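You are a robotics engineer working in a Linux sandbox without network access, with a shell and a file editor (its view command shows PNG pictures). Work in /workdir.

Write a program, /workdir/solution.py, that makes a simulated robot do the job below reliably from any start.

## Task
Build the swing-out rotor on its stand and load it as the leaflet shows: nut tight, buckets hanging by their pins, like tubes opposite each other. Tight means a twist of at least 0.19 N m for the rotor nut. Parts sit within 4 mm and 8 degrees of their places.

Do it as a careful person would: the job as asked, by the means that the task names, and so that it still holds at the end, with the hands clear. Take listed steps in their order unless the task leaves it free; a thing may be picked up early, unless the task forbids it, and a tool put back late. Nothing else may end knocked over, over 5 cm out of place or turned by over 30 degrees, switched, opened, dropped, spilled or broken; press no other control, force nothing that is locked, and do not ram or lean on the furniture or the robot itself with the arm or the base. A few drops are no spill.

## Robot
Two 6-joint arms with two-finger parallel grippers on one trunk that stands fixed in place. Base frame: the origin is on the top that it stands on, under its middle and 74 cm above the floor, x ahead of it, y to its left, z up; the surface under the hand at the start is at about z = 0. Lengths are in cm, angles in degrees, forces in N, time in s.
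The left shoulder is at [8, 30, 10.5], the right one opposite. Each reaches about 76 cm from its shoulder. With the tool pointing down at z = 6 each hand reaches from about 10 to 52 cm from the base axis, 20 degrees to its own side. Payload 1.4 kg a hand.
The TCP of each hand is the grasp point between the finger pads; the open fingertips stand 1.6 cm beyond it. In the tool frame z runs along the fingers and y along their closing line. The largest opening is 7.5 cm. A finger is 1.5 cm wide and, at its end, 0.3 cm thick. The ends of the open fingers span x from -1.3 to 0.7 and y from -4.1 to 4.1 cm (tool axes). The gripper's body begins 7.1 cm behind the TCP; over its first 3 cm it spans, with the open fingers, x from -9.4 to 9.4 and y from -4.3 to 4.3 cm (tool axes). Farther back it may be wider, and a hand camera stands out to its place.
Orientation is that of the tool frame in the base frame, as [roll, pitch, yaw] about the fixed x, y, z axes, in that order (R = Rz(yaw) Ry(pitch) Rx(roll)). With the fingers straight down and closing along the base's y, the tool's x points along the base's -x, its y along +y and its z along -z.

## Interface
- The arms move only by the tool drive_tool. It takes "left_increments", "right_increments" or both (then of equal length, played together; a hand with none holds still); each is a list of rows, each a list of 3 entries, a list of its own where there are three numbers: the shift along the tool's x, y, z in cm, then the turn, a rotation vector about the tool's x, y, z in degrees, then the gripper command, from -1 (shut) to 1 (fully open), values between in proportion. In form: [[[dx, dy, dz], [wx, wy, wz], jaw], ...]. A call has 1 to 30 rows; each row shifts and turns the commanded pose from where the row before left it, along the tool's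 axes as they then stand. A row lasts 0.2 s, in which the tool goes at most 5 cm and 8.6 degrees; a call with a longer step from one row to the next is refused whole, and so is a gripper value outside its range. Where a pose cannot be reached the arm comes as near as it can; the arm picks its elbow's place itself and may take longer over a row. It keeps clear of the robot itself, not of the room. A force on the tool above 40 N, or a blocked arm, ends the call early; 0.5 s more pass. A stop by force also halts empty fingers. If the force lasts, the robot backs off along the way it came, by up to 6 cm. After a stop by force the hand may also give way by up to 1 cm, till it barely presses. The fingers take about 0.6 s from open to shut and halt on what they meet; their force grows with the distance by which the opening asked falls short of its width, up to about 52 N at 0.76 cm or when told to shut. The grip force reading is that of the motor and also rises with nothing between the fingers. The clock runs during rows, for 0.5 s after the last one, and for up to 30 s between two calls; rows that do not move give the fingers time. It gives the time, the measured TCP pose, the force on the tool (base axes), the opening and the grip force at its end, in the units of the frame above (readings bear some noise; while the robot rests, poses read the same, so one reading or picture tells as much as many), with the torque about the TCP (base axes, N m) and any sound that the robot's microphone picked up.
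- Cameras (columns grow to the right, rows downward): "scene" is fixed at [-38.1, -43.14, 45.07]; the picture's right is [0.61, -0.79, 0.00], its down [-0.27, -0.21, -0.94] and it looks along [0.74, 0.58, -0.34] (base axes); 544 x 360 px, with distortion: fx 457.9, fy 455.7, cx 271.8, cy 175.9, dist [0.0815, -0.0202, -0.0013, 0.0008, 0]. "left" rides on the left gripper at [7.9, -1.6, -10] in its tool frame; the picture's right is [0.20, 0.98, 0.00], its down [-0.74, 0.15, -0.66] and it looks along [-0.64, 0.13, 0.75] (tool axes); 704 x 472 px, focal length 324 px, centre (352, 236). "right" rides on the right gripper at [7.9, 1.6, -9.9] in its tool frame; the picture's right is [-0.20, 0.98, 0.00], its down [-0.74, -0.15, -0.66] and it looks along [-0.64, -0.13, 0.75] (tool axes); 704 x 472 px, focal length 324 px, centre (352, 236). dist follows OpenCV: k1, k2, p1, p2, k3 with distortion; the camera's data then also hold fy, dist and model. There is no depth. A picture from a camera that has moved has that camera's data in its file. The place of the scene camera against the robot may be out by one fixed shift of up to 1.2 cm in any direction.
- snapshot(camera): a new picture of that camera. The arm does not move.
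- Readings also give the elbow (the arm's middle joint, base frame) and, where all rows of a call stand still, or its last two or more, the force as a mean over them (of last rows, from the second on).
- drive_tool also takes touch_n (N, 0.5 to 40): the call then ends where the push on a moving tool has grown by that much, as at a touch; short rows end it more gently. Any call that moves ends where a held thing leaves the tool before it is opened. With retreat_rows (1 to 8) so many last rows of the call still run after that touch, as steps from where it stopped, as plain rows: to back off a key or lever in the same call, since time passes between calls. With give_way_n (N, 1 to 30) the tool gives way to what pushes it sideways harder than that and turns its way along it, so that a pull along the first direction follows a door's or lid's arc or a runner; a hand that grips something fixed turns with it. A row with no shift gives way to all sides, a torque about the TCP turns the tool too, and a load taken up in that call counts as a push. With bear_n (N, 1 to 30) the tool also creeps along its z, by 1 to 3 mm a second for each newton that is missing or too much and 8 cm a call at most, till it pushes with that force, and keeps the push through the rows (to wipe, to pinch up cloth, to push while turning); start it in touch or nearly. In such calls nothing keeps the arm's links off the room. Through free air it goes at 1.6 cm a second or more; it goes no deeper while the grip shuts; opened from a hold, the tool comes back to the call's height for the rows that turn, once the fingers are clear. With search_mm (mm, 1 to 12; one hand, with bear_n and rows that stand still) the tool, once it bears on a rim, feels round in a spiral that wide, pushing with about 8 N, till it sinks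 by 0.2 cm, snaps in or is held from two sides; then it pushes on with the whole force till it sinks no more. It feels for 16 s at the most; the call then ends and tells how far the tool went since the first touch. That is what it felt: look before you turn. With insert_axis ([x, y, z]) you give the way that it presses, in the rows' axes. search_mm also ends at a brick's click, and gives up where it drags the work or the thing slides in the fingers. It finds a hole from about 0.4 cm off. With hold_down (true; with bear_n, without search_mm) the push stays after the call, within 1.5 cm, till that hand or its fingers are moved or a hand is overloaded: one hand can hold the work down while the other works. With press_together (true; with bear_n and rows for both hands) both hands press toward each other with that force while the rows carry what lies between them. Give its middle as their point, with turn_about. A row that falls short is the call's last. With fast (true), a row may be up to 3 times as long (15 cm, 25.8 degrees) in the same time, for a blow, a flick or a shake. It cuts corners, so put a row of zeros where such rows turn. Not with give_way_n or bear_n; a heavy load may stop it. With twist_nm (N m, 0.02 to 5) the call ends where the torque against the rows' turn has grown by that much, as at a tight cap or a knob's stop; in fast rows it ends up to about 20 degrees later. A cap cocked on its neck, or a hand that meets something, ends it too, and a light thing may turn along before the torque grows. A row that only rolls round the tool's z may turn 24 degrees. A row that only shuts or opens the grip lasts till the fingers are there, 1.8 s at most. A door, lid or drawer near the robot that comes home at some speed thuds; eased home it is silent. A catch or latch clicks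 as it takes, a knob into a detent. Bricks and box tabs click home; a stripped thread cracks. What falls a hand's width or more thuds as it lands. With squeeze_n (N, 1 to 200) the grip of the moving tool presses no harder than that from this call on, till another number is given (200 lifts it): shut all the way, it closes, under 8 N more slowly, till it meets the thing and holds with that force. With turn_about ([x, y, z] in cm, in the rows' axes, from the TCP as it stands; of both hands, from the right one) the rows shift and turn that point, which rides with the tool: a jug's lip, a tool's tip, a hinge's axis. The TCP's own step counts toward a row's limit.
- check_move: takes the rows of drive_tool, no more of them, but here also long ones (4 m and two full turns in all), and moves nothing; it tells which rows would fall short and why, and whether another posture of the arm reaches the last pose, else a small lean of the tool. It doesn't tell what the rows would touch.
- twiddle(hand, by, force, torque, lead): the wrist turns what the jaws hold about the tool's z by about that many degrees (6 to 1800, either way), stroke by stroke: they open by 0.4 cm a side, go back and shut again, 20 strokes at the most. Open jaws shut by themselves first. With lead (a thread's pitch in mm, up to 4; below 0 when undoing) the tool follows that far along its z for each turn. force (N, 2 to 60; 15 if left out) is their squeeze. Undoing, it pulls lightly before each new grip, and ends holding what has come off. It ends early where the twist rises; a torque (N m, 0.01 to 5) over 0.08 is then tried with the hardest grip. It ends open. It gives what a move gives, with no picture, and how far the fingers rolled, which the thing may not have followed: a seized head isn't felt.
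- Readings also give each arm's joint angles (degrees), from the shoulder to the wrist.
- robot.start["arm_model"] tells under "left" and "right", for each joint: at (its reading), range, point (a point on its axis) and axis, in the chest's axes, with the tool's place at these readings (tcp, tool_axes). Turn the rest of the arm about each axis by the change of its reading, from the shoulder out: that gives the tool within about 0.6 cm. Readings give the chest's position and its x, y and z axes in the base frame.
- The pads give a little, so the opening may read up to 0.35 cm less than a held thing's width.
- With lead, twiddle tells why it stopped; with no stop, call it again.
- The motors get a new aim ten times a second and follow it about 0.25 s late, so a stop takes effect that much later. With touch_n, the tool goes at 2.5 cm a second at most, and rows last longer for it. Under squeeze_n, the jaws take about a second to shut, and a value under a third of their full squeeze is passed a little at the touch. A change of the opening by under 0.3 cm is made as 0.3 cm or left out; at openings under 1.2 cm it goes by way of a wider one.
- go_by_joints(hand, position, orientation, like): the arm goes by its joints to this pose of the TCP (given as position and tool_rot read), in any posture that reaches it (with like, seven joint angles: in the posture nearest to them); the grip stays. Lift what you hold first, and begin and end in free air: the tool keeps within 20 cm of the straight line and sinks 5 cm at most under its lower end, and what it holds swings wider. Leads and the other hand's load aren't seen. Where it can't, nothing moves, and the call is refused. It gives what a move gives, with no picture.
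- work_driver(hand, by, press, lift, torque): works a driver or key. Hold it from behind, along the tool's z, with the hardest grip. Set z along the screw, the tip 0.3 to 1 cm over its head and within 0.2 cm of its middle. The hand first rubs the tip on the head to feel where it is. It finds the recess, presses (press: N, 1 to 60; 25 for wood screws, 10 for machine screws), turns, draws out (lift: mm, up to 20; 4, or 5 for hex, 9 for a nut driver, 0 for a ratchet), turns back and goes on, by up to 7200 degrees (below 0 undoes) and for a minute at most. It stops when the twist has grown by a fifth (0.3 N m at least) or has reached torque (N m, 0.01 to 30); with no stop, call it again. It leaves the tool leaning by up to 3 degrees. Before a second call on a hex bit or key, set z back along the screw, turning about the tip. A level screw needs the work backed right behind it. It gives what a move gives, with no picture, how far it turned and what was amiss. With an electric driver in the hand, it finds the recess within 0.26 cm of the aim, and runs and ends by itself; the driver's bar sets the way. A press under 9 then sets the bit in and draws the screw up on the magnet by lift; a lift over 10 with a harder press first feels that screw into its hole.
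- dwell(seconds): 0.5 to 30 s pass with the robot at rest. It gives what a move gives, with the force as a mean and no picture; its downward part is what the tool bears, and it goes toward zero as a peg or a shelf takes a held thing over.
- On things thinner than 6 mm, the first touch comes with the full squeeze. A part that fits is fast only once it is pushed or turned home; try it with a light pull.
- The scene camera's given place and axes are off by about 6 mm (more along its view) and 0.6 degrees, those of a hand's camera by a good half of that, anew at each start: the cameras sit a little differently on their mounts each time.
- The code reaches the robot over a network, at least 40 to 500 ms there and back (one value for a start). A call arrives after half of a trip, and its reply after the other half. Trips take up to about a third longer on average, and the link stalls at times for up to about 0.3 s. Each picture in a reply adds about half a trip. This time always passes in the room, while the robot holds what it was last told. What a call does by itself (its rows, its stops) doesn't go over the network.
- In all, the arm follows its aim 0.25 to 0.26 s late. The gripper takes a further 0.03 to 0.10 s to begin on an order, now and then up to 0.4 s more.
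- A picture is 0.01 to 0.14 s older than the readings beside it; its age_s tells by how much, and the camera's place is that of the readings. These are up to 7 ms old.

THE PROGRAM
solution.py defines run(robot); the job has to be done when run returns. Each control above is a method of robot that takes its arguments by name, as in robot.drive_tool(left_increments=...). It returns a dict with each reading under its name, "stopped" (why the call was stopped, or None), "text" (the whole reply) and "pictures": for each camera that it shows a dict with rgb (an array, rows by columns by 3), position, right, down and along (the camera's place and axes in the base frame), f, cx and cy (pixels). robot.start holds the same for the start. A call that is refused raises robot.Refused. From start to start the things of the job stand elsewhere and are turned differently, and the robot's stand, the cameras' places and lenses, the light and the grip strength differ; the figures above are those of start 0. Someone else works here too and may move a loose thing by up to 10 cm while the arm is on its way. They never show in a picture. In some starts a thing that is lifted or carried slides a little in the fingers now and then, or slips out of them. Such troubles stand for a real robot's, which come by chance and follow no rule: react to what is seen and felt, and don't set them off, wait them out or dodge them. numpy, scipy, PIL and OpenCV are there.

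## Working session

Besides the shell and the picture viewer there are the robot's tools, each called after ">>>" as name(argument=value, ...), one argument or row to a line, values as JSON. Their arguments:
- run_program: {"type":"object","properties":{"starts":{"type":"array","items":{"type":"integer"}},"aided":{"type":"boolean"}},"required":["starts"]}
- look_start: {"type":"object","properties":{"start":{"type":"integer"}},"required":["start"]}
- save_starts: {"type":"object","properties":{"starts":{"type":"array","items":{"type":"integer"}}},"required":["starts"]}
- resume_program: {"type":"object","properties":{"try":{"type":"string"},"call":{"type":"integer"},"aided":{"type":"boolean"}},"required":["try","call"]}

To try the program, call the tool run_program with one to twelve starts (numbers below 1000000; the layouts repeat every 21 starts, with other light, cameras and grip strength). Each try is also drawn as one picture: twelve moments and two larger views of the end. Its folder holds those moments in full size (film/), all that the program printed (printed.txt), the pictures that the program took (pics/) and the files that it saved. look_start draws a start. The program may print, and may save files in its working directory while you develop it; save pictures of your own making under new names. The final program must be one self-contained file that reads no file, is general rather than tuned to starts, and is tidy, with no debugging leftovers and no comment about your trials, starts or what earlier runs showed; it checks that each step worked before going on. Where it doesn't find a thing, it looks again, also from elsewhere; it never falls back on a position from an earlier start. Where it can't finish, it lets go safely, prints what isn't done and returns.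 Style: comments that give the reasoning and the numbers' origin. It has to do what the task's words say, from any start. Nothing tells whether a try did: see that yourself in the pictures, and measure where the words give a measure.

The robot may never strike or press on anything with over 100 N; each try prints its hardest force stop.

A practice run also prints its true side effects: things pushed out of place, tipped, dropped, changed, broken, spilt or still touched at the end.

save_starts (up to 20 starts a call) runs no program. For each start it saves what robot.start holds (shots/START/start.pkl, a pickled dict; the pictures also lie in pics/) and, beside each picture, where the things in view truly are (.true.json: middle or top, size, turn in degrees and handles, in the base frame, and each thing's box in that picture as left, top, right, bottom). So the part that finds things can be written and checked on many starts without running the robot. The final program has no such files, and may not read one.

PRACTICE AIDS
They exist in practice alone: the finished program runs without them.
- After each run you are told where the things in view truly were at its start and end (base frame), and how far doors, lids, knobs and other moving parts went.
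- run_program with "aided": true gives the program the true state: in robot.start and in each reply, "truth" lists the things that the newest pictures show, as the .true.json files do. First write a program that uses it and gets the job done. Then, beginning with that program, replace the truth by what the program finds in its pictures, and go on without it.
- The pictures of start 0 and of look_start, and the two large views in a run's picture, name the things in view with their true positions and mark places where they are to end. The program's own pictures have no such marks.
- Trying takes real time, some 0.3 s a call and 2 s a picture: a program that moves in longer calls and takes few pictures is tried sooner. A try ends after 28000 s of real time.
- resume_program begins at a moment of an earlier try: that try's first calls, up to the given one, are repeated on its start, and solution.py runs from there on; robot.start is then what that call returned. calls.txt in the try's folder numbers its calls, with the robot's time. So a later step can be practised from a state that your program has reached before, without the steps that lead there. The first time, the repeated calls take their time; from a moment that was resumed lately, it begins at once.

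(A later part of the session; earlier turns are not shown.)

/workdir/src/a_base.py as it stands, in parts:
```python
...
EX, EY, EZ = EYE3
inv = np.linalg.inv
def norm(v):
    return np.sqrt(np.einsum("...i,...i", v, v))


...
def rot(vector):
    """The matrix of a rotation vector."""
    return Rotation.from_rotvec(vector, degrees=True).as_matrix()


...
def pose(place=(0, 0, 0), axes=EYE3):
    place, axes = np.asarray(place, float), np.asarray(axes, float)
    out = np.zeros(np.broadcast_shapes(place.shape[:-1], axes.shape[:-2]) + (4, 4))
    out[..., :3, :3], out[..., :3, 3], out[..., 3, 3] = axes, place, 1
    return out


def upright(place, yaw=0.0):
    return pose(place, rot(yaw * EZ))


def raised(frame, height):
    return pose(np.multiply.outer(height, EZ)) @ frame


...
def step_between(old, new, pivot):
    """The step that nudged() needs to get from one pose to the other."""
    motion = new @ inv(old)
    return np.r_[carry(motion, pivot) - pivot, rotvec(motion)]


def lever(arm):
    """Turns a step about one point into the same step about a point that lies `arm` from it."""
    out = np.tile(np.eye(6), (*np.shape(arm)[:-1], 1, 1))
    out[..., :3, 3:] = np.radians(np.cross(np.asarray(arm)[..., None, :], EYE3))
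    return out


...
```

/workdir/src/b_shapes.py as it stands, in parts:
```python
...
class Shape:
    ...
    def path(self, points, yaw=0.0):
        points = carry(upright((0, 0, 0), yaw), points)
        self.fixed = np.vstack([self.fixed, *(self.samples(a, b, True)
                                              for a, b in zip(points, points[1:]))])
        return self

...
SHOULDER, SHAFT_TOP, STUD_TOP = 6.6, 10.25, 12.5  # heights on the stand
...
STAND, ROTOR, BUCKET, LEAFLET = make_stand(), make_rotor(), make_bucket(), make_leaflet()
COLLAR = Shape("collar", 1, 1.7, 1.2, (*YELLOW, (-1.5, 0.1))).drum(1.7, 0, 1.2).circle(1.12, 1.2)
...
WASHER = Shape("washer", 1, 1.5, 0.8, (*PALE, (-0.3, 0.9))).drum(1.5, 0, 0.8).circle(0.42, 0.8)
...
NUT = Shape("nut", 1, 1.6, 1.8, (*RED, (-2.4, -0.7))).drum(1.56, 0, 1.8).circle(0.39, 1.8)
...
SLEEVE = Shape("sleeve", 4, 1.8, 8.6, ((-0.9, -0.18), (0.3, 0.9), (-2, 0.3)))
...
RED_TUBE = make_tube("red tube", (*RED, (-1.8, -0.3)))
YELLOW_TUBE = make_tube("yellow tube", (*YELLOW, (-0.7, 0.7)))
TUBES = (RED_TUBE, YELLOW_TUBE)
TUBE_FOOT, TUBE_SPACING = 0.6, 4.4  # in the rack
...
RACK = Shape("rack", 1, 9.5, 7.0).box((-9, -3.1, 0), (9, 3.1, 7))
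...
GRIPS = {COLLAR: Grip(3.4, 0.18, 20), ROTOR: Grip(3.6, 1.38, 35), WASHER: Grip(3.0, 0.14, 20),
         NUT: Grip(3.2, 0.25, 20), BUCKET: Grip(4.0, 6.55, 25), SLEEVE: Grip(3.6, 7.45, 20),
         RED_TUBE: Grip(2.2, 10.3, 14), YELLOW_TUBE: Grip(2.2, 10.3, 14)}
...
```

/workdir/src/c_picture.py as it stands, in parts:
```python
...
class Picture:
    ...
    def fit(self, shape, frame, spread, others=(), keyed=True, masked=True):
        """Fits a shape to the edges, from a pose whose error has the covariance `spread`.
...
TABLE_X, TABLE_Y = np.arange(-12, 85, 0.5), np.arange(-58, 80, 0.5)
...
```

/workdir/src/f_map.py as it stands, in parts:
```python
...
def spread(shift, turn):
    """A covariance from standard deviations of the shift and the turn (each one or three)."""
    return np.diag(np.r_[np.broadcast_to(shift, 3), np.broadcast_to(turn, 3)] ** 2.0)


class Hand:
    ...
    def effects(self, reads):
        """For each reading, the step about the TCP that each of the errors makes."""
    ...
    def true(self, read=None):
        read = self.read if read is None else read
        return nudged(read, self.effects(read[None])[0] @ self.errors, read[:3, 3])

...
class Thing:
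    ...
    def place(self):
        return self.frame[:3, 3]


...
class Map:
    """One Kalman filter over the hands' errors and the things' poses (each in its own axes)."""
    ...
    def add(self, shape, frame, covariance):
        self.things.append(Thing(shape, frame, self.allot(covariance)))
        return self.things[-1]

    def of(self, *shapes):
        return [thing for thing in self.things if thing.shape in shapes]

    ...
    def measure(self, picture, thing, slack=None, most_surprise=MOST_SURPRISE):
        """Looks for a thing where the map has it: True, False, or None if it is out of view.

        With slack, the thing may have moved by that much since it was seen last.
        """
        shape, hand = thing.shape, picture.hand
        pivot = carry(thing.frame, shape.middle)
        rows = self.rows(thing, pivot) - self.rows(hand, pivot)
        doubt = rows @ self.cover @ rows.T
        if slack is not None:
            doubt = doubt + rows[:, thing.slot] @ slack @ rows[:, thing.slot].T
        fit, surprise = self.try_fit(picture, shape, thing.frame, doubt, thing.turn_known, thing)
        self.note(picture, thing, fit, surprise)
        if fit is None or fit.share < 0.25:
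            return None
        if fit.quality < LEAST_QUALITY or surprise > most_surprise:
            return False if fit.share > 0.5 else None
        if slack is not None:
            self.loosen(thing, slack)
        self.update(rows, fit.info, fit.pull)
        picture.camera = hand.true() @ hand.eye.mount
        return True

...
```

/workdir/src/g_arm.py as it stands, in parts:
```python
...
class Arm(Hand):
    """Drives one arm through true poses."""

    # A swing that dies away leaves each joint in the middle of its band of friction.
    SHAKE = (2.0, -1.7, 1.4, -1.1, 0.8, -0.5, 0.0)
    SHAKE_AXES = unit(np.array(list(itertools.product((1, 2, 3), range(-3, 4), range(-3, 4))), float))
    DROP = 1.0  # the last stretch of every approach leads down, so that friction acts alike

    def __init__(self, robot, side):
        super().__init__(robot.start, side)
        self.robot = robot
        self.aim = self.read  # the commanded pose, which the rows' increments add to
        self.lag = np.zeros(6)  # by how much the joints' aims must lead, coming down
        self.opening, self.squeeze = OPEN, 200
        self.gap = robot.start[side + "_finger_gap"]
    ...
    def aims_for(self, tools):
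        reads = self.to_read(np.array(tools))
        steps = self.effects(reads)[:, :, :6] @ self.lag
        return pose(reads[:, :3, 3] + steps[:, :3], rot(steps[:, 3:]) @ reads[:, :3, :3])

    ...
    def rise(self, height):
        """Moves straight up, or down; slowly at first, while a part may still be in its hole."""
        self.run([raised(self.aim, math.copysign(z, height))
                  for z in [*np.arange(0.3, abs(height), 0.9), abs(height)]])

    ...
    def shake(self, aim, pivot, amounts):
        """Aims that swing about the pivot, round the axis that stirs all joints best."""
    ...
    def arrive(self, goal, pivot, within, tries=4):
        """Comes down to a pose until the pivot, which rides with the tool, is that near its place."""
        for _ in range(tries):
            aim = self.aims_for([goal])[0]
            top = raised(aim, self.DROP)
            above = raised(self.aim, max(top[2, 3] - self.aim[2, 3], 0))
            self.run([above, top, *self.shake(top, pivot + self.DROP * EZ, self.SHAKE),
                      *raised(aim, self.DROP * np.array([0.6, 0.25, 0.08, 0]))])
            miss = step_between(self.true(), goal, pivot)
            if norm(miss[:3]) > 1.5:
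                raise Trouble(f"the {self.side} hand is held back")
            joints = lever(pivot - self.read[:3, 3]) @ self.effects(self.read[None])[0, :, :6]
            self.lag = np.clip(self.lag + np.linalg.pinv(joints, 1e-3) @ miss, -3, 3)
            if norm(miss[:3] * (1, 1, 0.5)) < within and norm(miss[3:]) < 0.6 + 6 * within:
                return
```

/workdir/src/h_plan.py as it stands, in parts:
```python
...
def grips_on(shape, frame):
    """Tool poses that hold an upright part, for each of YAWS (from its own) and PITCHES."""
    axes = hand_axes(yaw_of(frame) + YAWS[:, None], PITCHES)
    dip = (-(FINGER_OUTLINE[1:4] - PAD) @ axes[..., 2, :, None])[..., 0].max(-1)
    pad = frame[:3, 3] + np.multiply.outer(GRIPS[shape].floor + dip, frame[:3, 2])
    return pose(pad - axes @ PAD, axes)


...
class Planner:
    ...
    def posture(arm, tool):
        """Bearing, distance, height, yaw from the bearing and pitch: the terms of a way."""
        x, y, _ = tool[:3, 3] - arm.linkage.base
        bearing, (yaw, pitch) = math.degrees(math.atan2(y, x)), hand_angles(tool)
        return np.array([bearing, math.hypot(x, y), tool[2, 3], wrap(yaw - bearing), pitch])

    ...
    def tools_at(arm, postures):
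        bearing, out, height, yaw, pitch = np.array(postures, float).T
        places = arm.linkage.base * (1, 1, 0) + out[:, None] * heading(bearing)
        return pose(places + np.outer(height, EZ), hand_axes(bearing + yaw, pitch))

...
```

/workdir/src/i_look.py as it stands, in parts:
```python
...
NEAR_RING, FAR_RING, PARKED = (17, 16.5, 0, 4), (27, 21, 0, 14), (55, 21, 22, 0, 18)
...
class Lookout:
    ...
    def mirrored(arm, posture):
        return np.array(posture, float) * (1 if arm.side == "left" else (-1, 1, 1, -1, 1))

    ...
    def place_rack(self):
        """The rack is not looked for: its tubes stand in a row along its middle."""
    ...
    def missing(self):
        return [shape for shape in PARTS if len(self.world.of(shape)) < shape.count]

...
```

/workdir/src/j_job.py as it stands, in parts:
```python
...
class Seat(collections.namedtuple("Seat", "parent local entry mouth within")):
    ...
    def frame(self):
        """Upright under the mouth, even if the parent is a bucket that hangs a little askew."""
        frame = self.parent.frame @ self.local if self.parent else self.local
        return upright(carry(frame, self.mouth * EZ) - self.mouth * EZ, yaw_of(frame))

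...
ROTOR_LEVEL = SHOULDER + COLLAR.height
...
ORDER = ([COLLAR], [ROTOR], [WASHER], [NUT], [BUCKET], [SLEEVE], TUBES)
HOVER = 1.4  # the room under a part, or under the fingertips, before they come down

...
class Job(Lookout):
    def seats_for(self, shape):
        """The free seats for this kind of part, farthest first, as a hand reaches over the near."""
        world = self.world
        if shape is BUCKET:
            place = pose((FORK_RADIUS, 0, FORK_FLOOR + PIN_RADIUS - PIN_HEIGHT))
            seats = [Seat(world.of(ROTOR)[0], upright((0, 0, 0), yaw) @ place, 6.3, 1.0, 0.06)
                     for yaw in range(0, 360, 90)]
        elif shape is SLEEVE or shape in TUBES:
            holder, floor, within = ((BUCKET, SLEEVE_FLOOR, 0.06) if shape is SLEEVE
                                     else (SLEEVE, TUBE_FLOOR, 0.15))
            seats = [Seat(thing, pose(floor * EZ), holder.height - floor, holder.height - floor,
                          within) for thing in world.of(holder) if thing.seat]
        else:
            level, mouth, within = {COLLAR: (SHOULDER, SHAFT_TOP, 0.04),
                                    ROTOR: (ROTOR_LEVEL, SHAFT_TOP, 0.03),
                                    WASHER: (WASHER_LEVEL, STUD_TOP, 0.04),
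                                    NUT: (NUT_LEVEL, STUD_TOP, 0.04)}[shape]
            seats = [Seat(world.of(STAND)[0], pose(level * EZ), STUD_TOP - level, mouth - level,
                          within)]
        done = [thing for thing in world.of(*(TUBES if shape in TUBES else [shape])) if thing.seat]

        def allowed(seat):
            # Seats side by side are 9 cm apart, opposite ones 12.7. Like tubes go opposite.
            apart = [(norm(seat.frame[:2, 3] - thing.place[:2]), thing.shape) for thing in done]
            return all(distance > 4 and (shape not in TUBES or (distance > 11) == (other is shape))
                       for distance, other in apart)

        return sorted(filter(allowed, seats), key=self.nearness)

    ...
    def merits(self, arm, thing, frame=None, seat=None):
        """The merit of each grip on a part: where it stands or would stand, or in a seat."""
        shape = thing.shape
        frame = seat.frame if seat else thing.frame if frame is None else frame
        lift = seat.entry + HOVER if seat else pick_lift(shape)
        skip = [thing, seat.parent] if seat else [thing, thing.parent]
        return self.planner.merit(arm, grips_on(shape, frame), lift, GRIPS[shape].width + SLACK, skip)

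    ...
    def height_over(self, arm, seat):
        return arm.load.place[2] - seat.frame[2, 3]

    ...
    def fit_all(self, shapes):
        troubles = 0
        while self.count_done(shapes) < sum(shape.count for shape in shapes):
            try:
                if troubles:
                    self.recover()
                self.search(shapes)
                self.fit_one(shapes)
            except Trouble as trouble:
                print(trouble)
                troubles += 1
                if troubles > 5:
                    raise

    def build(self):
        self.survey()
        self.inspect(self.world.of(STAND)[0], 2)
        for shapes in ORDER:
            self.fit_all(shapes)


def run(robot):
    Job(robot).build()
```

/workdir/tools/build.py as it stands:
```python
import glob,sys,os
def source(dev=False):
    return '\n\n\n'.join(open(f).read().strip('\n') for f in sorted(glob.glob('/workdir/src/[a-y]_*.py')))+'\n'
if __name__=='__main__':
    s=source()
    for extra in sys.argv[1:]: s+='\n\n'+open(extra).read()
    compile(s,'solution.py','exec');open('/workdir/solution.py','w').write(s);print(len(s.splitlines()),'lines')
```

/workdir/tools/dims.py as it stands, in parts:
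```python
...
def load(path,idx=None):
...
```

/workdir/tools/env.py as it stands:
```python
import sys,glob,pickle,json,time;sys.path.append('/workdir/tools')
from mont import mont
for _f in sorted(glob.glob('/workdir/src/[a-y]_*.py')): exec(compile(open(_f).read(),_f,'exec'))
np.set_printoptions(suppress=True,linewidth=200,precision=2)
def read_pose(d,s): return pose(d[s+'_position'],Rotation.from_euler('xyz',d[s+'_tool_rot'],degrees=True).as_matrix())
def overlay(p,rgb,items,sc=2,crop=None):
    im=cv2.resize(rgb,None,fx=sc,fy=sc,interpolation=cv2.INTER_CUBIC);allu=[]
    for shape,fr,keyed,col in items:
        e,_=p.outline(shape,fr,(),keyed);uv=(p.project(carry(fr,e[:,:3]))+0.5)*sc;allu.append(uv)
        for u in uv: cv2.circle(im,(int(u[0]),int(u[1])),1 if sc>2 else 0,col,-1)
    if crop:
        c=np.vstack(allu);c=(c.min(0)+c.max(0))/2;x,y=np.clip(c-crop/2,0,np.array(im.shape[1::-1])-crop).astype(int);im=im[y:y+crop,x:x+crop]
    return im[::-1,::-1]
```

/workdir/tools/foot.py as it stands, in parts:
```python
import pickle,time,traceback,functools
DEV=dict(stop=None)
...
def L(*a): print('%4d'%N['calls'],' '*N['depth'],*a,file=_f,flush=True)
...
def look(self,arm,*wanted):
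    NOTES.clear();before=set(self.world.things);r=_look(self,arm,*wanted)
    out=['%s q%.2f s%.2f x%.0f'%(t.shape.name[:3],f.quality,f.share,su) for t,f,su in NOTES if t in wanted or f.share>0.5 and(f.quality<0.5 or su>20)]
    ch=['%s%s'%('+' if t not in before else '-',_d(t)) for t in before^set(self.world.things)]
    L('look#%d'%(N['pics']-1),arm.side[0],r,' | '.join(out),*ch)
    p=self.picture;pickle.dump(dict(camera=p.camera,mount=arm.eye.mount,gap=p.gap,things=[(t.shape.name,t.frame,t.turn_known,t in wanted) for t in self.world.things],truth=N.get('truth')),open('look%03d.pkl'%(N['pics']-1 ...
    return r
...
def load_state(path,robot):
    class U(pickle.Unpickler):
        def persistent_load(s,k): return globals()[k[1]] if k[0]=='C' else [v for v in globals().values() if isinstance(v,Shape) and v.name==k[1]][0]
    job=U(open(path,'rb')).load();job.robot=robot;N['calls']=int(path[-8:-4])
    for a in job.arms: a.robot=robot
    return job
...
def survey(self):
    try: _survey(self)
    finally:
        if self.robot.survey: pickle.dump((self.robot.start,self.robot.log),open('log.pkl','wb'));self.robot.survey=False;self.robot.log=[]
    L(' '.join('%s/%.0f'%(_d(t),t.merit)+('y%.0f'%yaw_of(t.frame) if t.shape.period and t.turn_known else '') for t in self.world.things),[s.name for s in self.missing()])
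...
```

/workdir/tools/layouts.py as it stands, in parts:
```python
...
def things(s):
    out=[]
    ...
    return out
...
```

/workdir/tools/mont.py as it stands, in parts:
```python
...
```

View /workdir/pics/show.png

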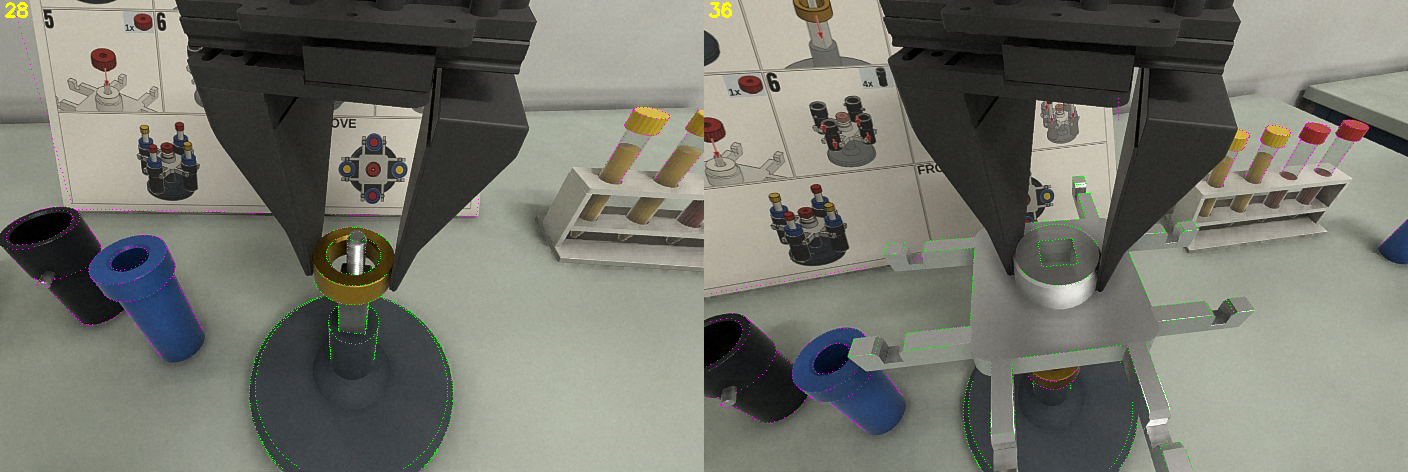

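```bash
cd /workdir && python3 - <<'E'
p='src/f_map.py';s=open(p).read()
s=s.replace("if fit is None or fit.share < 0.25:","if fit is None or (fit.share < 0.25 and fit.count < 50):")
open(p,'w').write(s)
p='src/j_job.py';s=open(p).read()
s=s.replace("COLLAR: (SHOULDER, SHAFT_TOP, 0.04)","COLLAR: (SHOULDER, SHAFT_TOP, 0.09)").replace("ROTOR: (ROTOR_LEVEL, SHAFT_TOP, 0.03)","ROTOR: (ROTOR_LEVEL, SHAFT_TOP, 0.05)")
s=s.replace("STUD_TOP, 0.04)","STUD_TOP, 0.05)")
s=s.replace("if troubles > 5:","if troubles > MOST_TROUBLES:").replace("HOVER = 1.4","MOST_TROUBLES = 5\nHOVER = 1.4")
open(p,'w').write(s)
p='tools/foot.py';s=open(p).read()
s=s.replace("dict(camera=p.camera,","dict(camera=p.camera,f=p.focal,")
s=s.replace("def run(robot):","""def resumed(path,robot):
    job=robot.job=load_state(glob.glob('/workdir/runs/'+path.split('/')[0]+'*')[0]+'/state%04d.pkl'%int(path.split('/')[1]),robot);robot.survey=False;return job
def go_on(job):
    for shapes in ORDER: job.fit_all(shapes)
def run(robot):""").replace("import pickle,time","import glob,pickle,time")
open(p,'w').write(s)
E
cat > tools/res.sh <<'E'
#!/bin/bash
# res.sh RUN CALL [most troubles]: build a program that goes on from a saved state
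cd /workdir; cat > /tmp/exp.py <<X
MOST_TROUBLES=${3:-0}
def main(robot): go_on(resumed('$1/$2',robot))
X
python3 tools/build.py tools/foot.py /tmp/exp.py
E
chmod +x tools/res.sh; tools/res.sh 012 83; head -c 600 runs/012_start0/calls.txt; sed -n 82,86p runs/012_start0/calls.txt | cut -c1-150
```

```text
1891 lines
1 3.1 s drive_tool
2 3.5 s snapshot
3 6.0 s drive_tool
4 6.3 s snapshot
5 8.8 s drive_tool
6 9.1 s snapshot
7 13.9 s drive_tool
8 14.3 s snapshot
9 16.9 s drive_tool
10 17.2 s snapshot
11 20.0 s drive_tool
12 20.3 s snapshot
13 23.2 s drive_tool
14 23.6 s snapshot
15 26.7 s drive_tool
16 27.0 s snapshot
17 29.8 s drive_tool
18 30.2 s snapshot
19 33.0 s drive_tool
20 33.2 s snapshot
21 37.0 s drive_tool
22 37.3 s snapshot
23 40.7 s drive_tool
24 41.0 s snapshot
25 43.0 s drive_tool
26 43.3 s snapshot
27 52.6 s drive_tool
28 52.8 s snapshot
29 55.5 s drive_tool
30 55.8 s snapshot
31 58.2 s drive82 183.5 s drive_tool
83 183.9 s snapshot
84 189.2 s drive_tool
85 189.5 s snapshot
86 191.3 s drive_tool
```

>>> resume_program(
  try="012_start0",
  call=83,
  aided=true,
)

```text
start 0: the program ran to its end; ended at 296 s after 43 calls; force stops 0; side effects: none; picture: runs/013_start0/film.png
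truly, at the start (base frame, cm): rotor stand middle [35.1, 18.9, 6.3], turned -13.0 degrees; collar middle [33.8, 2.3, 0.6], turned -135.0 degrees; rotor middle [20.4, 39.6, 1.3], turned 86.0 degrees; thick washer middle [24.2, 21.9, 0.4], turned -73.0 degrees; swing bucket middle [12.7, 56.7, 4.0], turned -167.0 degrees; tube sleeve middle [38.7, 30.3, 4.3], turned 139.0 degrees; yellow tube middle [46.4, -3.7, 6.6], turned -101.0 degrees; swing bucket middle [20.7, 61.7, 4.0], turned -8.0 degrees; tube sleeve middle [18.0, 9.5, 4.3], turned -111.0 degrees; red tube middle [43.9, -16.7, 6.6], turned -101.0 degrees; swing bucket middle [41.5, 46.6, 4.0], turned -25.0 degrees; tube sleeve middle [35.3, -22.6, 4.3], turned -45.0 degrees; yellow tube middle [45.6, -8.1, 6.6], turned -101.0 degrees; swing bucket middle [42.6, 37.1, 4.0], turned 100.0 degrees; tube sleeve middle [14.9, -14.1, 4.3], turned -22.0 degrees; red tube middle [44.8, -12.4, 6.6], turned -101.0 degrees
truly, at the end (base frame, cm): rotor stand middle [35.1, 18.9, 6.3], turned -13.0 degrees; collar middle [35.1, 18.9, 7.2], turned -106.0 degrees; rotor middle [35.1, 18.9, 9.1], turned -15.0 degrees; thick washer middle [24.2, 21.9, 0.4], turned -73.0 degrees; swing bucket middle [12.7, 56.7, 4.0], turned -167.0 degrees; tube sleeve middle [38.7, 30.3, 4.3], turned 139.0 degrees; yellow tube middle [46.4, -3.7, 6.6], turned -101.0 degrees; tube sleeve middle [18.0, 9.5, 4.3], turned -111.0 degrees; red tube middle [43.9, -16.7, 6.6], turned -101.0 degrees; swing bucket middle [41.5, 46.6, 4.0], turned -25.0 degrees; yellow tube middle [45.6, -8.1, 6.6], turned -101.0 degrees; swing bucket middle [42.6, 37.1, 4.0], turned 100.0 degrees; tube sleeve middle [14.9, -14.1, 4.3], turned -22.0 degrees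; red tube middle [44.8, -12.4, 6.6], turned -101.0 degrees; rotor nut middle [20.6, -6.9, 0.9], turned 59.0 degrees; leaflet middle [62.1, 24.0, 13.3], turned -96.0 degrees
no free way for the left arm
EXC Trouble('no free way for the left arm')
```

```bash
cd /workdir && cut -c1-200 runs/013_start0/dev.txt
```

```text
  83  search (rotor) ->  
  83  === state saved ((rotor))
  83   plan rotor[20.3 39.6  0. ] seat(stand [35.1 18.8  7.8]) -> (9.64,L,(7,3),seat(stand [35.1 18.8  7.8])) 
  85    look#0 l [True] rot q0.92 s0.91 x4
  87    look#1 l [True] rot q0.88 s0.81 x1
  89    arrive z3.0 [-0.6 -2.1 -2.2] [-0.3 -0.2 -0.4] rot 0.3
  90    look#2 l [True] rot q0.83 s0.78 x4
  92   pick L rotor[19.9 39.4  7.5] (7,3) -> True gap 3.52 posture [34. 17. 10. 32.  5.]
  93    bring -> [0. 0. 0.] posture [-21.  31.  17. -13.   5.]
  94     look#3 l [True, True] rot q0.80 s0.75 x5 | sta q0.84 s0.19 x1
  94    sight ->  rel [ 0.2  -0.02  5.89] tilt 0.3 twist 1.0 F [0.5, 0.3, -1.1]
  98    arrive z12.8 [1.4 1.4 8.1] [-0.3 -0.9  2.4] [ 0.8  1.5 -2.4] [ 0.1 -1.1  0.6] rot 0.3
  99     look#4 l [True, True] rot q0.80 s0.75 x1 | sta q0.88 s0.20 x5
  99    sight ->  rel [0.   0.01 4.95] tilt 0.2 twist -0.1 F [2.2, -0.5, -0.7]
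 103    arrive z10.5 [-0.4  0.4 -0.8] [-0.5  0.  -0.4] [ 0.7 -1.   1. ] [ 0.2  0.2 -0.1] rot 0.4
 104     look#5 l [True, True] rot q0.83 s0.75 x0 | sta q0.88 s0.21 x1
 104    sight ->  rel [-0.07  0.01  2.7 ] tilt 0.1 twist -0.4 F [1.4, -1.4, -1.0]
 108    arrive z10.5 [ 0.7  0.1 -0.2] [-1.3  0.5  1.8] [ 0.6 -0.7 -2.6] [-0.3 -1.3  2.2] rot 0.2
 109     look#6 l [True, True] rot q0.80 s0.75 x0 | sta q0.84 s0.20 x3
 109    sight ->  rel [ 0.11 -0.05  2.48] tilt 0.1 twist 0.1 F [1.9, -1.2, -1.2]
 113    arrive z10.5 [0.8 1.9 2.4] [-1.3 -1.3 -2.5] [ 0.6  0.3 -0.5] [-0.1  0.4  1.5] rot 0.2
 114     look#7 l [True, True] rot q0.82 s0.75 x0 | sta q0.85 s0.20 x4
 114    sight ->  rel [-0.1  -0.04  2.57] tilt 0.1 twist -0.2 F [2.4, -0.1, -1.7]
 117    arrive z10.5 [-0.  -1.4 -0.2] [ 0.5  0.6 -0.2] [ 0.1  0.3 -0.2] rot 0.3
 118     look#8 l [True, True] rot q0.82 s0.75 x0 | sta q0.86 s0.20 x4
 118    sight ->  rel [-0.09  0.03  2.73] tilt 0.3 twist -0.2 F [1.7, -1.4, -1.1]
 119    lower -> True rel [-0.06  0.06  1.99] tilt 0.2 twist -0.2 F [3.3, -0.8, 1.0]
 121    lower -> True rel [-0.02  0.06  0.1 ] tilt 0.1 twist -0.2 F [2.4, -2.0, 1.3]
 121   insert -> [0. 0. 0.] 
 124    look#9 l [True, True] rot q0.85 s0.78 x1 | sta q0.84 s0.24 x2
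 124   let_go L seat(stand [35.1 18.8  7.8]) [0. 0. 0.] ->  
 124  fit_one (rotor) ->   2.3s
 124  search (washer) ->  
 124  === state saved ((washer))
 124   plan washer[24.1 21.9 -0. ] seat(stand [35.1 18.8 10.4]) -> (3.09,L,(0,8),seat(table [ 6. 66.  0.])) 
 126    look#10 l [True] was q1.00 s0.30 x2
 126   pick L washer[24.1 21.9 -0. ] (0,8) !! no free way for the left arm
 126  fit_one (washer) !! no free way for the left arm
 126  no free way for the left arm
 126  cpu 3 pics 11
```

```bash
cd /workdir && cat > /tmp/exp.py <<'E'
MOST_TROUBLES=0
def line_up(self,arm,seat,turn,height):
    wanted=raised(seat.frame@turn,height+1.0);goal=wanted@inv(arm.load.local);pivot=wanted[:3,3]
    def jm():
        miss=step_between(arm.true(),goal,pivot)
        joints=lever(pivot-arm.read[:3,3])@arm.effects(arm.read[None])[0,:,:6]
        return miss,np.linalg.pinv(joints,1e-3)@miss
    aim=arm.aims_for([goal])[0]
    def v_now():
        top=raised(aim,1);arm.run([top,*arm.shake(top,pivot+EZ,arm.SHAKE),*raised(aim,np.array([0.6,0.25,0.08,0]))])
    def v_slow():
        top=raised(aim,1);arm.run([top,*arm.shake(top,pivot+EZ,np.repeat((2,-1.6,1.3,-1.0,0.8,-0.6,0.4,-0.2,0),2)),*raised(aim,np.array([0.8,0.6,0.4,0.25,0.12,0.04,0,0]))])
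    def v_plain():
        top=raised(aim,2);arm.run([raised(aim,1),top,top,*raised(aim,np.array([1.5,1.0,0.6,0.25,0.08,0]))])
    def v_shake():
        arm.run([*arm.shake(aim,pivot,np.repeat((2,-1.6,1.3,-1.0,0.8,-0.6,0.4,-0.2,0),2))])
    for v in (v_now,v_slow,v_plain,v_shake):
        R=[]
        for k in range(6):
            v();m,j=jm();R.append(np.r_[10*m[:3],j])
        R=np.array(R);L(v.__name__,'mean',R.mean(0),'sd',R.std(0))
        if v is v_now: L(R)
    L('incremental')
    for rep in range(2):
      v_now()
      for k in range(7):
        m,j=jm();L(10*m[:3],j)
        s=arm.effects(arm.read[None])[0,:,:6]@j
        new=pose(arm.aim[:3,3]+s[:3],rot(s[3:])@arm.aim[:3,:3]);arm.run([new])
      aim=pose((0.2,-0.2,0))@aim
    raise SystemExit
Job.line_up=line_up
def main(robot): go_on(resumed('012/83',robot))
E
python3 tools/build.py tools/foot.py /tmp/exp.py; cat tools/layouts.py tools/t_plan.py
```

```text
1922 lines
import pickle,json,numpy as np,cv2,glob
def things(s):
    out=[]
    for f in glob.glob(f'/workdir/shots/{s}/pics/*.true.json'):
        for x in json.load(open(f))['things']:
            if not any(x['name']==y['name'] and x['centre']==y['centre'] for y in out): out.append(x)
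    return out
if __name__=='__main__':
    col={'collar':(0,170,220),'red tube':(0,0,255),'yellow tube':(0,220,220),'rotor':(150,150,150),'rotor stand':(80,60,40),'swing bucket':(0,0,0),'thick washer':(200,100,200),'tube sleeve':(255,80,0),'rotor nut':(0,0,160),'leaflet':(0,200,0),'tube holder':(0,200,0)}
    k=3
    M=np.full((4*260,5*400,3),255,np.uint8)
    allp={}
    for s in range(20):
        ox,oy=(s%5)*400+220,(s//5)*260+220
        P=lambda x,y:(int(ox-y*k),int(oy-x*k))
        for y in(30,-30): cv2.circle(M,P(6,y),4*k,(0,0,0),1)
        cv2.putText(M,str(s),(ox-200,oy-190),0,0.7,(0,0,0),2)
        cv2.circle(M,P(0,0),2,(0,0,0),1)
        for x in things(s):
            allp.setdefault(x['name'],[]).append(x['centre'][:2]+[x['yaw']])
            if x['name'] in('leaflet','tube holder','rotor'):
                b=cv2.boxPoints(((x['centre'][0],x['centre'][1]),(x['size'][0],x['size'][1]),x['yaw']))
                cv2.polylines(M,[np.array([P(*q) for q in b])],True,col[x['name']],1)
            else: cv2.circle(M,P(*x['centre'][:2]),int(x['size'][0]/2*k),col[x['name']],-1)
    cv2.imwrite('/workdir/pics/layouts.png',M)
    for n,p in allp.items():
        p=np.array(p);print(n,len(p),p.min(0),p.max(0))
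    print(allp['leaflet'],allp['tube holder']); print(allp['rotor']); print(allp['rotor stand'])
__name__='x';exec(open('/workdir/tools/replay.py').read())
J,pics,th=survey_of(sys.argv[1]+'/log.pkl',Job);report(J,th)
print([(t.shape.name,round(yaw_of(t.frame))) for t in J.world.of(STAND,BUCKET) if t.turn_known])
for shapes in ([COLLAR], [ROTOR], [WASHER], [NUT], [BUCKET], [SLEEVE], TUBES):
    for it in range(12):
        pairs=[(thing, seat) for shape in shapes for seat in J.seats_for(shape) for thing in J.world.of(shape) if not thing.seat]
        if not pairs: break
        pairs.sort(key=lambda pair: (round(J.nearness(pair[1]), 1),norm(pair[0].place - J.arms[0].linkage.base)))
        t0=time.time()
        for thing,seat in pairs:
            m,arm,g,tg=J.plan(thing,seat)
            if np.isfinite(m): break
        else: print('NONE',shapes[0].name,[(t.place,) for t,_ in pairs]);break
        print(thing.shape.name,thing.place.round(),arm.side,'m %.1f'%m,Planner.posture(arm,grips_on(thing.shape,thing.frame)[g]).round(),'->',tg.frame[:3,3].round(),'%.1fs'%(time.time()-t0))
        J.world.put(thing,tg.parent,tg.local,spread(.1,1));thing.seat=tg if tg.parent else None;thing.turn_known=True
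```

>>> resume_program(
  try="012_start0",
  call=83,
)

```text
start 0: the program ran to its end; ended at 345 s after 54 calls; force stops 0; side effects: ro rotor is still touched; picture: runs/014_start0/film.png
truly, at the start (base frame, cm): rotor stand middle [35.1, 18.9, 6.3], turned -13.0 degrees; collar middle [33.8, 2.3, 0.6], turned -135.0 degrees; rotor middle [20.4, 39.6, 1.3], turned 86.0 degrees; thick washer middle [24.2, 21.9, 0.4], turned -73.0 degrees; swing bucket middle [12.7, 56.7, 4.0], turned -167.0 degrees; tube sleeve middle [38.7, 30.3, 4.3], turned 139.0 degrees; yellow tube middle [46.4, -3.7, 6.6], turned -101.0 degrees; swing bucket middle [20.7, 61.7, 4.0], turned -8.0 degrees; tube sleeve middle [18.0, 9.5, 4.3], turned -111.0 degrees; red tube middle [43.9, -16.7, 6.6], turned -101.0 degrees; swing bucket middle [41.5, 46.6, 4.0], turned -25.0 degrees; tube sleeve middle [35.3, -22.6, 4.3], turned -45.0 degrees; yellow tube middle [45.6, -8.1, 6.6], turned -101.0 degrees; swing bucket middle [42.6, 37.1, 4.0], turned 100.0 degrees; tube sleeve middle [14.9, -14.1, 4.3], turned -22.0 degrees; red tube middle [44.8, -12.4, 6.6], turned -101.0 degrees
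truly, at the end (base frame, cm): rotor stand middle [35.1, 18.9, 6.3], turned -13.0 degrees; collar middle [35.1, 18.9, 7.2], turned -106.0 degrees; rotor middle [35.1, 18.7, 15.3], turned -15.0 degrees; thick washer middle [24.2, 21.9, 0.4], turned -73.0 degrees; swing bucket middle [12.7, 56.7, 4.0], turned -167.0 degrees; tube sleeve middle [38.7, 30.3, 4.3], turned 139.0 degrees; yellow tube middle [46.4, -3.7, 6.6], turned -101.0 degrees; swing bucket middle [20.7, 61.7, 4.0], turned -8.0 degrees; tube sleeve middle [18.0, 9.5, 4.3], turned -111.0 degrees; red tube middle [43.9, -16.7, 6.6], turned -101.0 degrees; swing bucket middle [41.5, 46.6, 4.0], turned -25.0 degrees; tube sleeve middle [35.3, -22.6, 4.3], turned -45.0 degrees; yellow tube middle [45.6, -8.1, 6.6], turned -101.0 degrees; swing bucket middle [42.6, 37.1, 4.0], turned 100.0 degrees; tube sleeve middle [14.9, -14.1, 4.3], turned -22.0 degrees; red tube middle [44.8, -12.4, 6.6], turned -101.0 degrees
EXC SystemExit()
```

```bash
cd /workdir && cut -c1-200 runs/014_start0/dev.txt | tail -n +11
```

```text
  96    bring -> [0. 0. 0.] posture [-21.  31.  17. -13.   5.]
  97     look#4 l [True, True] rot q0.76 s0.76 x10 | sta q0.84 s0.25 x2
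  97    sight ->  rel [-0.12 -0.08  5.85] tilt 0.3 twist 1.0 F [1.4, 0.7, -1.5]
 103    v_now mean [-0.2   2.95 11.5   0.36 -1.15 -1.29  1.27  0.08  0.61] sd [0.31 0.57 1.54 0.1  0.13 0.28 0.24 0.12 0.15]
 103    [[ 0.38  3.62  8.97  0.44 -1.05 -0.83  0.82  0.17  0.72]
 [-0.11  2.74  9.96  0.42 -0.97 -1.16  1.14 -0.13  0.8 ]
 [-0.27  3.66 12.36  0.49 -1.27 -1.35  1.39  0.02  0.67]
 [-0.64  3.11 12.14  0.28 -1.35 -1.2   1.26  0.23  0.46]
 [-0.19  2.25 13.46  0.28 -1.19 -1.71  1.57  0.    0.65]
 [-0.38  2.3  12.15  0.21 -1.1  -1.51  1.44  0.16  0.39]]
 109    v_slow mean [ 0.3   3.35 12.22  0.41 -1.1  -1.53  1.41  0.15  0.65] sd [0.5  0.61 0.58 0.13 0.14 0.19 0.12 0.11 0.16]
 115    v_plain mean [-0.01  3.36 12.95  0.44 -1.23 -1.55  1.48  0.04  0.76] sd [0.32 0.13 0.6  0.03 0.05 0.18 0.13 0.04 0.02]
 121    v_shake mean [ 1.27  3.55 11.81  0.48 -0.6  -2.04  1.75  0.16  0.86] sd [1.02 0.5  0.62 0.08 0.17 0.28 0.1  0.04 0.11]
 121    incremental
 122    [ 0.45  3.48 12.17] [ 0.44 -1.13 -1.49  1.36  0.11  0.82]
 123    [1.92 1.42 6.4 ] [ 0.29 -0.58 -0.83  0.36  0.11  0.17]
 124    [-1.34  0.13 -1.01] [-0.1  -0.12  0.41 -0.07  0.05 -0.  ]
 125    [-1.13  0.14 -2.83] [-0.09  0.29  0.33 -0.01  0.07 -0.08]
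 126    [-0.69  0.41 -2.72] [-0.    0.26  0.34 -0.08  0.03  0.01]
 127    [ 0.04 -0.1  -1.5 ] [ 0.01  0.2   0.11 -0.08 -0.05  0.02]
 128    [ 1.38 -0.47  0.22] [ 0.03  0.26 -0.38  0.04 -0.03  0.03]
 130    [-0.93  6.75 12.15] [ 0.75 -1.67 -0.77  1.24  0.32  0.92]
 131    [0.45 1.06 5.94] [ 0.1  -0.45 -0.86  0.67  0.1   0.39]
 132    [ 0.71 -0.53  1.31] [-0.06  0.14 -0.49  0.23  0.09 -0.26]
 133    [ 0.58 -0.74 -0.5 ] [-0.03  0.32 -0.28  0.09 -0.06 -0.13]
 134    [-0.57 -0.06 -3.11] [ 0.01  0.23  0.46 -0.24 -0.08 -0.08]
 135    [-0.29 -0.45 -3.22] [-0.07  0.19  0.53 -0.4  -0.   -0.17]
 136    [-1.11  0.17 -2.91] [-0.    0.21  0.45 -0.11 -0.05 -0.09]
 137    *a)
                                                       ~~~~^^^^^^^^^
  File "solution.py", line 1797, in g
    try: r=f(self,*a,**k)
           ~^^^^^^^^^^^^^
  File "solution.py", line 1731, in fit_one
    turn = self.insert(arm, target)
  File "solution.py", line 1797, in g
    try: r=f(self,*a,**k)
           ~^^^^^^^^^^^^^
  File "solution.py", line 1687, in insert
    self.line_up(arm, seat._replace(within=0.12), turn, seat.entry + 0.3)
    ~~~~~~~~~~~~^^^^^^^^^^^^^^^^^^^^^^^^^^^^^^^^^^^^^^^^^^^^^^^^^^^^^^^^^
  File "solution.py", line 1920, in line_up
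    raise SystemExit
SystemExit

 137    cpu 2 pics 5
```

```bash
cd /workdir && python3 - <<'E'
p='src/g_arm.py';s=open(p).read()
s=s.replace("SHAKE = (2.0, -1.7, 1.4, -1.1, 0.8, -0.5, 0.0)","SHAKE = np.repeat((2.0, -1.5, 1.1, -0.8, 0.5, -0.25, 0.0), 2)")
s=s.replace("DROP = 1.0 ","DROP = 1.2 ")
old=s[s.index("        for _ in range(tries):\n            aim = self.aims_for([goal])[0]"):s.index("            miss = step_between(self.true(), goal, pivot)\n            if norm(miss[:3]) > 1.5")]
new='''        miss = step_between(self.true(), goal, pivot)
        for _ in range(tries):
            aim = self.aims_for([goal])[0]
            top = raised(aim, self.DROP)
            above = raised(self.aim, max(top[2, 3] - self.aim[2, 3], 0))
            # A small miss is mended without the swing, which scatters by half a millimetre itself.
            rough = norm(miss[:2]) > 0.22 or norm(miss[3:]) > 1.3
            self.run([above, top, *(self.shake(top, pivot + self.DROP * EZ, self.SHAKE) * rough),
                      *raised(aim, self.DROP * np.array([0.7, 0.4, 0.2, 0.07, 0]))])
'''
s=s.replace(old,new).replace("if norm(miss[:3]) > 1.5:","if norm(miss[:3]) > 2:").replace("norm(miss[:3] * (1, 1, 0.5))","norm(miss[:3] * (1, 1, 0.4))")
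open(p,'w').write(s)
E
cat > tools/sim.py <<'E'
# kinematic dry run of the whole job on a saved layout
exec(open('/workdir/tools/env.py').read())
from layouts import things
NAME={'rotor stand':STAND,'swing bucket':BUCKET,'tube sleeve':SLEEVE,'thick washer':WASHER,'rotor nut':NUT,'collar':COLLAR,'rotor':ROTOR,'red tube':RED_TUBE,'yellow tube':YELLOW_TUBE,'leaflet':LEAFLET}
V='-v' in sys.argv
class R:
    class Refused(Exception): pass
def play(self,aims,openings=None,**o):
    self.parked=False;self.aim=self.read=aims[-1]
    self.gap=self.opening if self.opening>0 else getattr(self,'w',0.0);self.reply={self.side+'_contact_force':[0,0,0],self.side+'_ft_torque':[0,0,0],'stopped':None}
Arm.play=play
Arm.arrive=lambda self,goal,*a,**k:self.play([goal])
class Dry(Job):
    def look(self,arm,*w): return [True]*len(w)
    def search(self,*a): pass
    def pick(self,arm,thing,grip,*a):
        arm.w=GRIPS[thing.shape].width-0.1;self.pk=(thing.place.round().astype(int)[:2].tolist(),self.planner.posture(arm,grips_on(thing.shape,thing.frame)[grip]).round().astype(int)[[1,3,4]].tolist(),self.merits(arm,thing)[grip]);return Job.pick(self,arm,thing,grip,*a)
    def screw(self,arm,seat,*a):
        if hasattr(Job,'sweep'):
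            tool=seat.frame@inv(arm.load.local);self.out.append('sweep%s'%([round(x) for x in self.sweep(arm,seat)],))
        arm.rise(-self.height_over(arm,seat))
    def let_go(self,arm,seat,turn):
        t=arm.load;po=self.planner.posture(arm,arm.true()).round().astype(int);arm.w=0
        if V: print(' ',t.shape.name,arm.side[0],'from %s %s m%.1f'%self.pk,'->',seat.frame[:3,3].round(),po[[1,3,4]])
        self.out.append('%s%s%d%s'%(t.shape.name[0],arm.side[0].upper(),round(self.pk[1][2]),'' if seat.parent else '*'))
        return Job.let_go(self,arm,seat,turn)
def make(s):
    r=R();r.start=pickle.load(open('/workdir/shots/%d/start.pkl'%s,'rb'));J=Dry(r);J.world=J.planner.world=Map(J.arms);J.out=[]
    for x in things(s):
        if x['name'] in NAME:
            sh=NAME[x['name']];t=J.world.add(sh,upright((*x['centre'][:2],TUBE_FOOT*(sh in TUBES)),x['yaw']),spread(.01,.1));t.turn_known=True
        if x['name']=='tube holder': J.world.add(RACK,upright((*x['centre'][:2],0),x['yaw']),spread(0,0))
    if not J.world.of(RACK): J.place_rack()
    J.table=np.ones((len(TABLE_X),len(TABLE_Y)),np.float32);J.table[TABLE_X<-2]=-1
    for a in J.arms: a.aim=a.read=J.planner.tools_at(a,[J.mirrored(a,PARKED)])[0];a.gap=a.opening=0.;a.parked=True
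    J.lack=[sh.name[:3] for sh in J.missing()]+['leaf']*(not J.world.of(LEAFLET));return J
if __name__=='__main__':
  for s in [int(a) for a in sys.argv[1:] if a[0]!='-']:
    J=make(s);t0=time.time()
    J.count_done=lambda shapes:sum(sh.count for sh in shapes)-sum(not t.seat for t in J.world.of(*shapes)) if J.seats_for(shapes[0])+J.seats_for(shapes[-1]) else 9
    try:
        if hasattr(Job,'clear_ahead'): J.clear_ahead()
        for shapes in ORDER: J.fit_all(shapes)
    except Trouble as e: J.out.append('FAIL %s'%e)
    print(s,J.world.of(STAND)[0].place[:2].round(),J.lack,' '.join(J.out),'%.0fs'%(time.time()-t0),flush=True)
E
(timeout 560 python3 tools/sim.py 0 1 2 3 4 5 6 7 8 9 > /tmp/a.txt 2>&1 & timeout 560 python3 tools/sim.py 10 11 12 13 14 15 16 17 18 19 > /tmp/b.txt 2>&1; wait); cat /tmp/a.txt /tmp/b.txt | uniq -c | cut -c1-220
```

```text
      6 no free way for the left arm
      1 0 [35. 19.] ['nut', 'leaf'] cL6 rL6 FAIL no free way for the left arm 3s
      1 1 [28.  6.] ['nut', 'leaf'] cL6 rL6 wR0* wR18 bL0* bL18 bL12 bL12 bL12 sL18 sL18 sL18 sR6* sR24 yR30 rR24 rR42 yR30 4s
      1 2 [33. 16.] ['sle', 'was'] cL6 rL6 nL6 bL12 bL12 bL12 bL12 sL18 sL18 sL42 yL24 rL30 rL36 3s
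      1 3 [31. 18.] ['sle', 'was', 'leaf'] cL36 rL6 nL6 bL12 bL12 bL12 bL12 sL18 sL18 sL18 yL30 rL42 rL48 3s
      1 4 [33.  8.] ['nut', 'leaf'] cR24 rR42 wR18 bL6* bL18 bL18 bL12 bL18 sL24 sL18 sL36 sR0* sR24 yR42 rR30 rR48 yR30 4s
      1 5 [33. 14.] ['nut', 'leaf'] cL6 rL6 wR6* wR30 bL-12* bL12 bL12 bL12 bL18 sL18 sL18 sL18 sL36 yR42 rR54 rR36 yR54 4s
      1 the washer cannot be brought to its place in this grip
      1 no washer can be reached
      6 no sleeve can be reached
      1 6 [33. 18.] ['nut', 'leaf'] cL6 rL6 bL12 bL12 bL12 bL24 sL18 sL18 sL42 sR30* FAIL no sleeve can be reached 5s
      1 7 [33. 14.] ['col', 'leaf'] rL6 wL24 nL12 bL18 bL12 bL12 bL12 sL18 sL18 sL18 sL18 yL36 rL48 rL48 yL42 3s
      1 the washer cannot be brought to its place in this grip
      1 no washer can be reached
      1 10 [30.  2.] ['nut', 'leaf'] cR12 rR36 bL24 bL18 bL12 bL12 sL24 sR0* sR18 sR30 sR24 yR30 rR24 rR36 yR30 4s
      1 the washer cannot be brought to its place in this grip
      1 no washer can be reached
      1 11 [38. 15.] ['nut', 'leaf'] cL6 rL12 bL30 bL36 bL60* bL12 bL60* bL12 sL24 sL24 sL18 sL24 yL30 rL36 rL36 yL36 4s
      6 no rotor can be reached
      1 12 [27. 16.] ['nut', 'leaf'] cR30 FAIL no rotor can be reached 2s
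      1 13 [37. 11.] ['sle', 'leaf'] cL12 rL12 wL24 nL12 bL18 bL18 bL12 bL24 sL24 sL24 sL42 yL30 rL42 rL54 3s
      1 the washer cannot be brought to its place in this grip
      1 no washer can be reached
      6 no sleeve can be reached
      1 14 [28. 28.] ['nut', 'leaf'] cL12 rL6 bL12 bL12 bL12 bL36 sL18 sL18 sL18 sR12* FAIL no sleeve can be reached 5s
      1 the washer cannot be brought to its place in this grip
      1 no washer can be reached
      1 15 [40. 15.] ['nut', 'leaf'] cL12 rL12 bL24 bL18 bL12 bL18 sL24 sL24 sL18 sL18 yL36 rL48 rR42 yR54 3s
      1 the washer cannot be brought to its place in this grip
      1 no washer can be reached
      6 no sleeve can be reached
      1 16 [37. 15.] ['sle', 'buc', 'col'] rL12 nL6 bL18 bL18 bL30 sL24 sL24 sR30* FAIL no sleeve can be reached 4s
      1 17 [34. 14.] ['sle', 'was', 'leaf'] cL6 rL6 nL6 bL12 bL12 bL12 bL12 sL18 sL24 sL30 yL24 rL30 rL36 2s
      1 the washer cannot be brought to its place in this grip
      1 no washer can be reached
      1 no free way for the left arm
      1 18 [30. 21.] ['nut', 'leaf'] cL6 rL6 bL12 bL12 bL12 bL24 sL18 sL18 sL18 sL18 yL30 rL48 yL36 3s
      1 the washer cannot be brought to its place in this grip
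      1 no washer can be reached
      1 19 [30. 16.] ['nut', 'leaf'] cL6 rL6 bL12 bL12 bL12 bL12 sL18 sL18 sR36 sR42 yR42 rR54 rR36 yR48 3s
```

```bash
cd /workdir && cat > /tmp/exp.py <<'E'
def main(robot):
    robot.job=Job(robot);robot.job.survey()
E
python3 tools/build.py tools/foot.py /tmp/exp.py; cat tools/replay.py; df -h . | tail -1; du -sh runs
```

```text
1894 lines
exec(open('/workdir/tools/env.py').read())
NAME={'rotor stand':'stand','swing bucket':'bucket','tube sleeve':'sleeve','thick washer':'washer','rotor nut':'nut'}
def truths(st,log):
    th=[]
    for e in [st]+log:
        for x in e.get('truth',[]):
            n=NAME.get(x['name'],x['name']);c=np.array(x['centre'])
            if not any(m==n and norm(c-d)<1.5 for m,d,_ in th): th.append((n,c,x['yaw']))
    return th
def survey_of(path,cls=None):
    st,log=pickle.load(open(path,'rb'))[:2]
    J=(cls or Lookout)(type('R',(),{'start':st}));pics=[];A={a.side:a for a in J.arms}
    for e in [e for e in log if e.get('survey',True)]:
        a=A[e['cam']];a.gap=e['gap'];p=Picture(e['pictures'][a.side],a);p.rgb=e['pictures'][a.side]['rgb'];pics.append(p)
        if e['gap']>7: a.eye.calibrate(p)
    J.map_from(pics)
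    for a in J.arms: a.parked=True;a.aim=a.read=J.planner.tools_at(a,[J.mirrored(a,PARKED)])[0];a.gap=0
    return J,pics,truths(st,[e for e in log if e.get('survey',True)])
def report(J,th):
    out=[]
    for t in J.world.things:
        c=[(norm(c[:2]-t.place[:2])) for n,c,_ in th if n==t.shape.name]
        out.append('%s %s/%.0f'%(t.shape.name[:3],'%.1f'%min(c) if c else t.place[:2].round(),t.merit))
    print(', '.join(out),'missing',[s.name for s in J.missing()])
if __name__=='__main__':
    for f in sys.argv[1:]:
        t=time.time();J,pics,th=survey_of(f+'/log.pkl');report(J,th);print('%.1fs'%(time.time()-t))
    mont([overlay(p,p.rgb,[(t.shape,t.frame,t.turn_known,(255,0,255)) for t in J.world.in_view(p,80)],1) for p in pics],'/workdir/pics/a.png',cols=5,scale=0.42)
/dev/vda        252G  2.3G   79G   3% /
846M	runs
```

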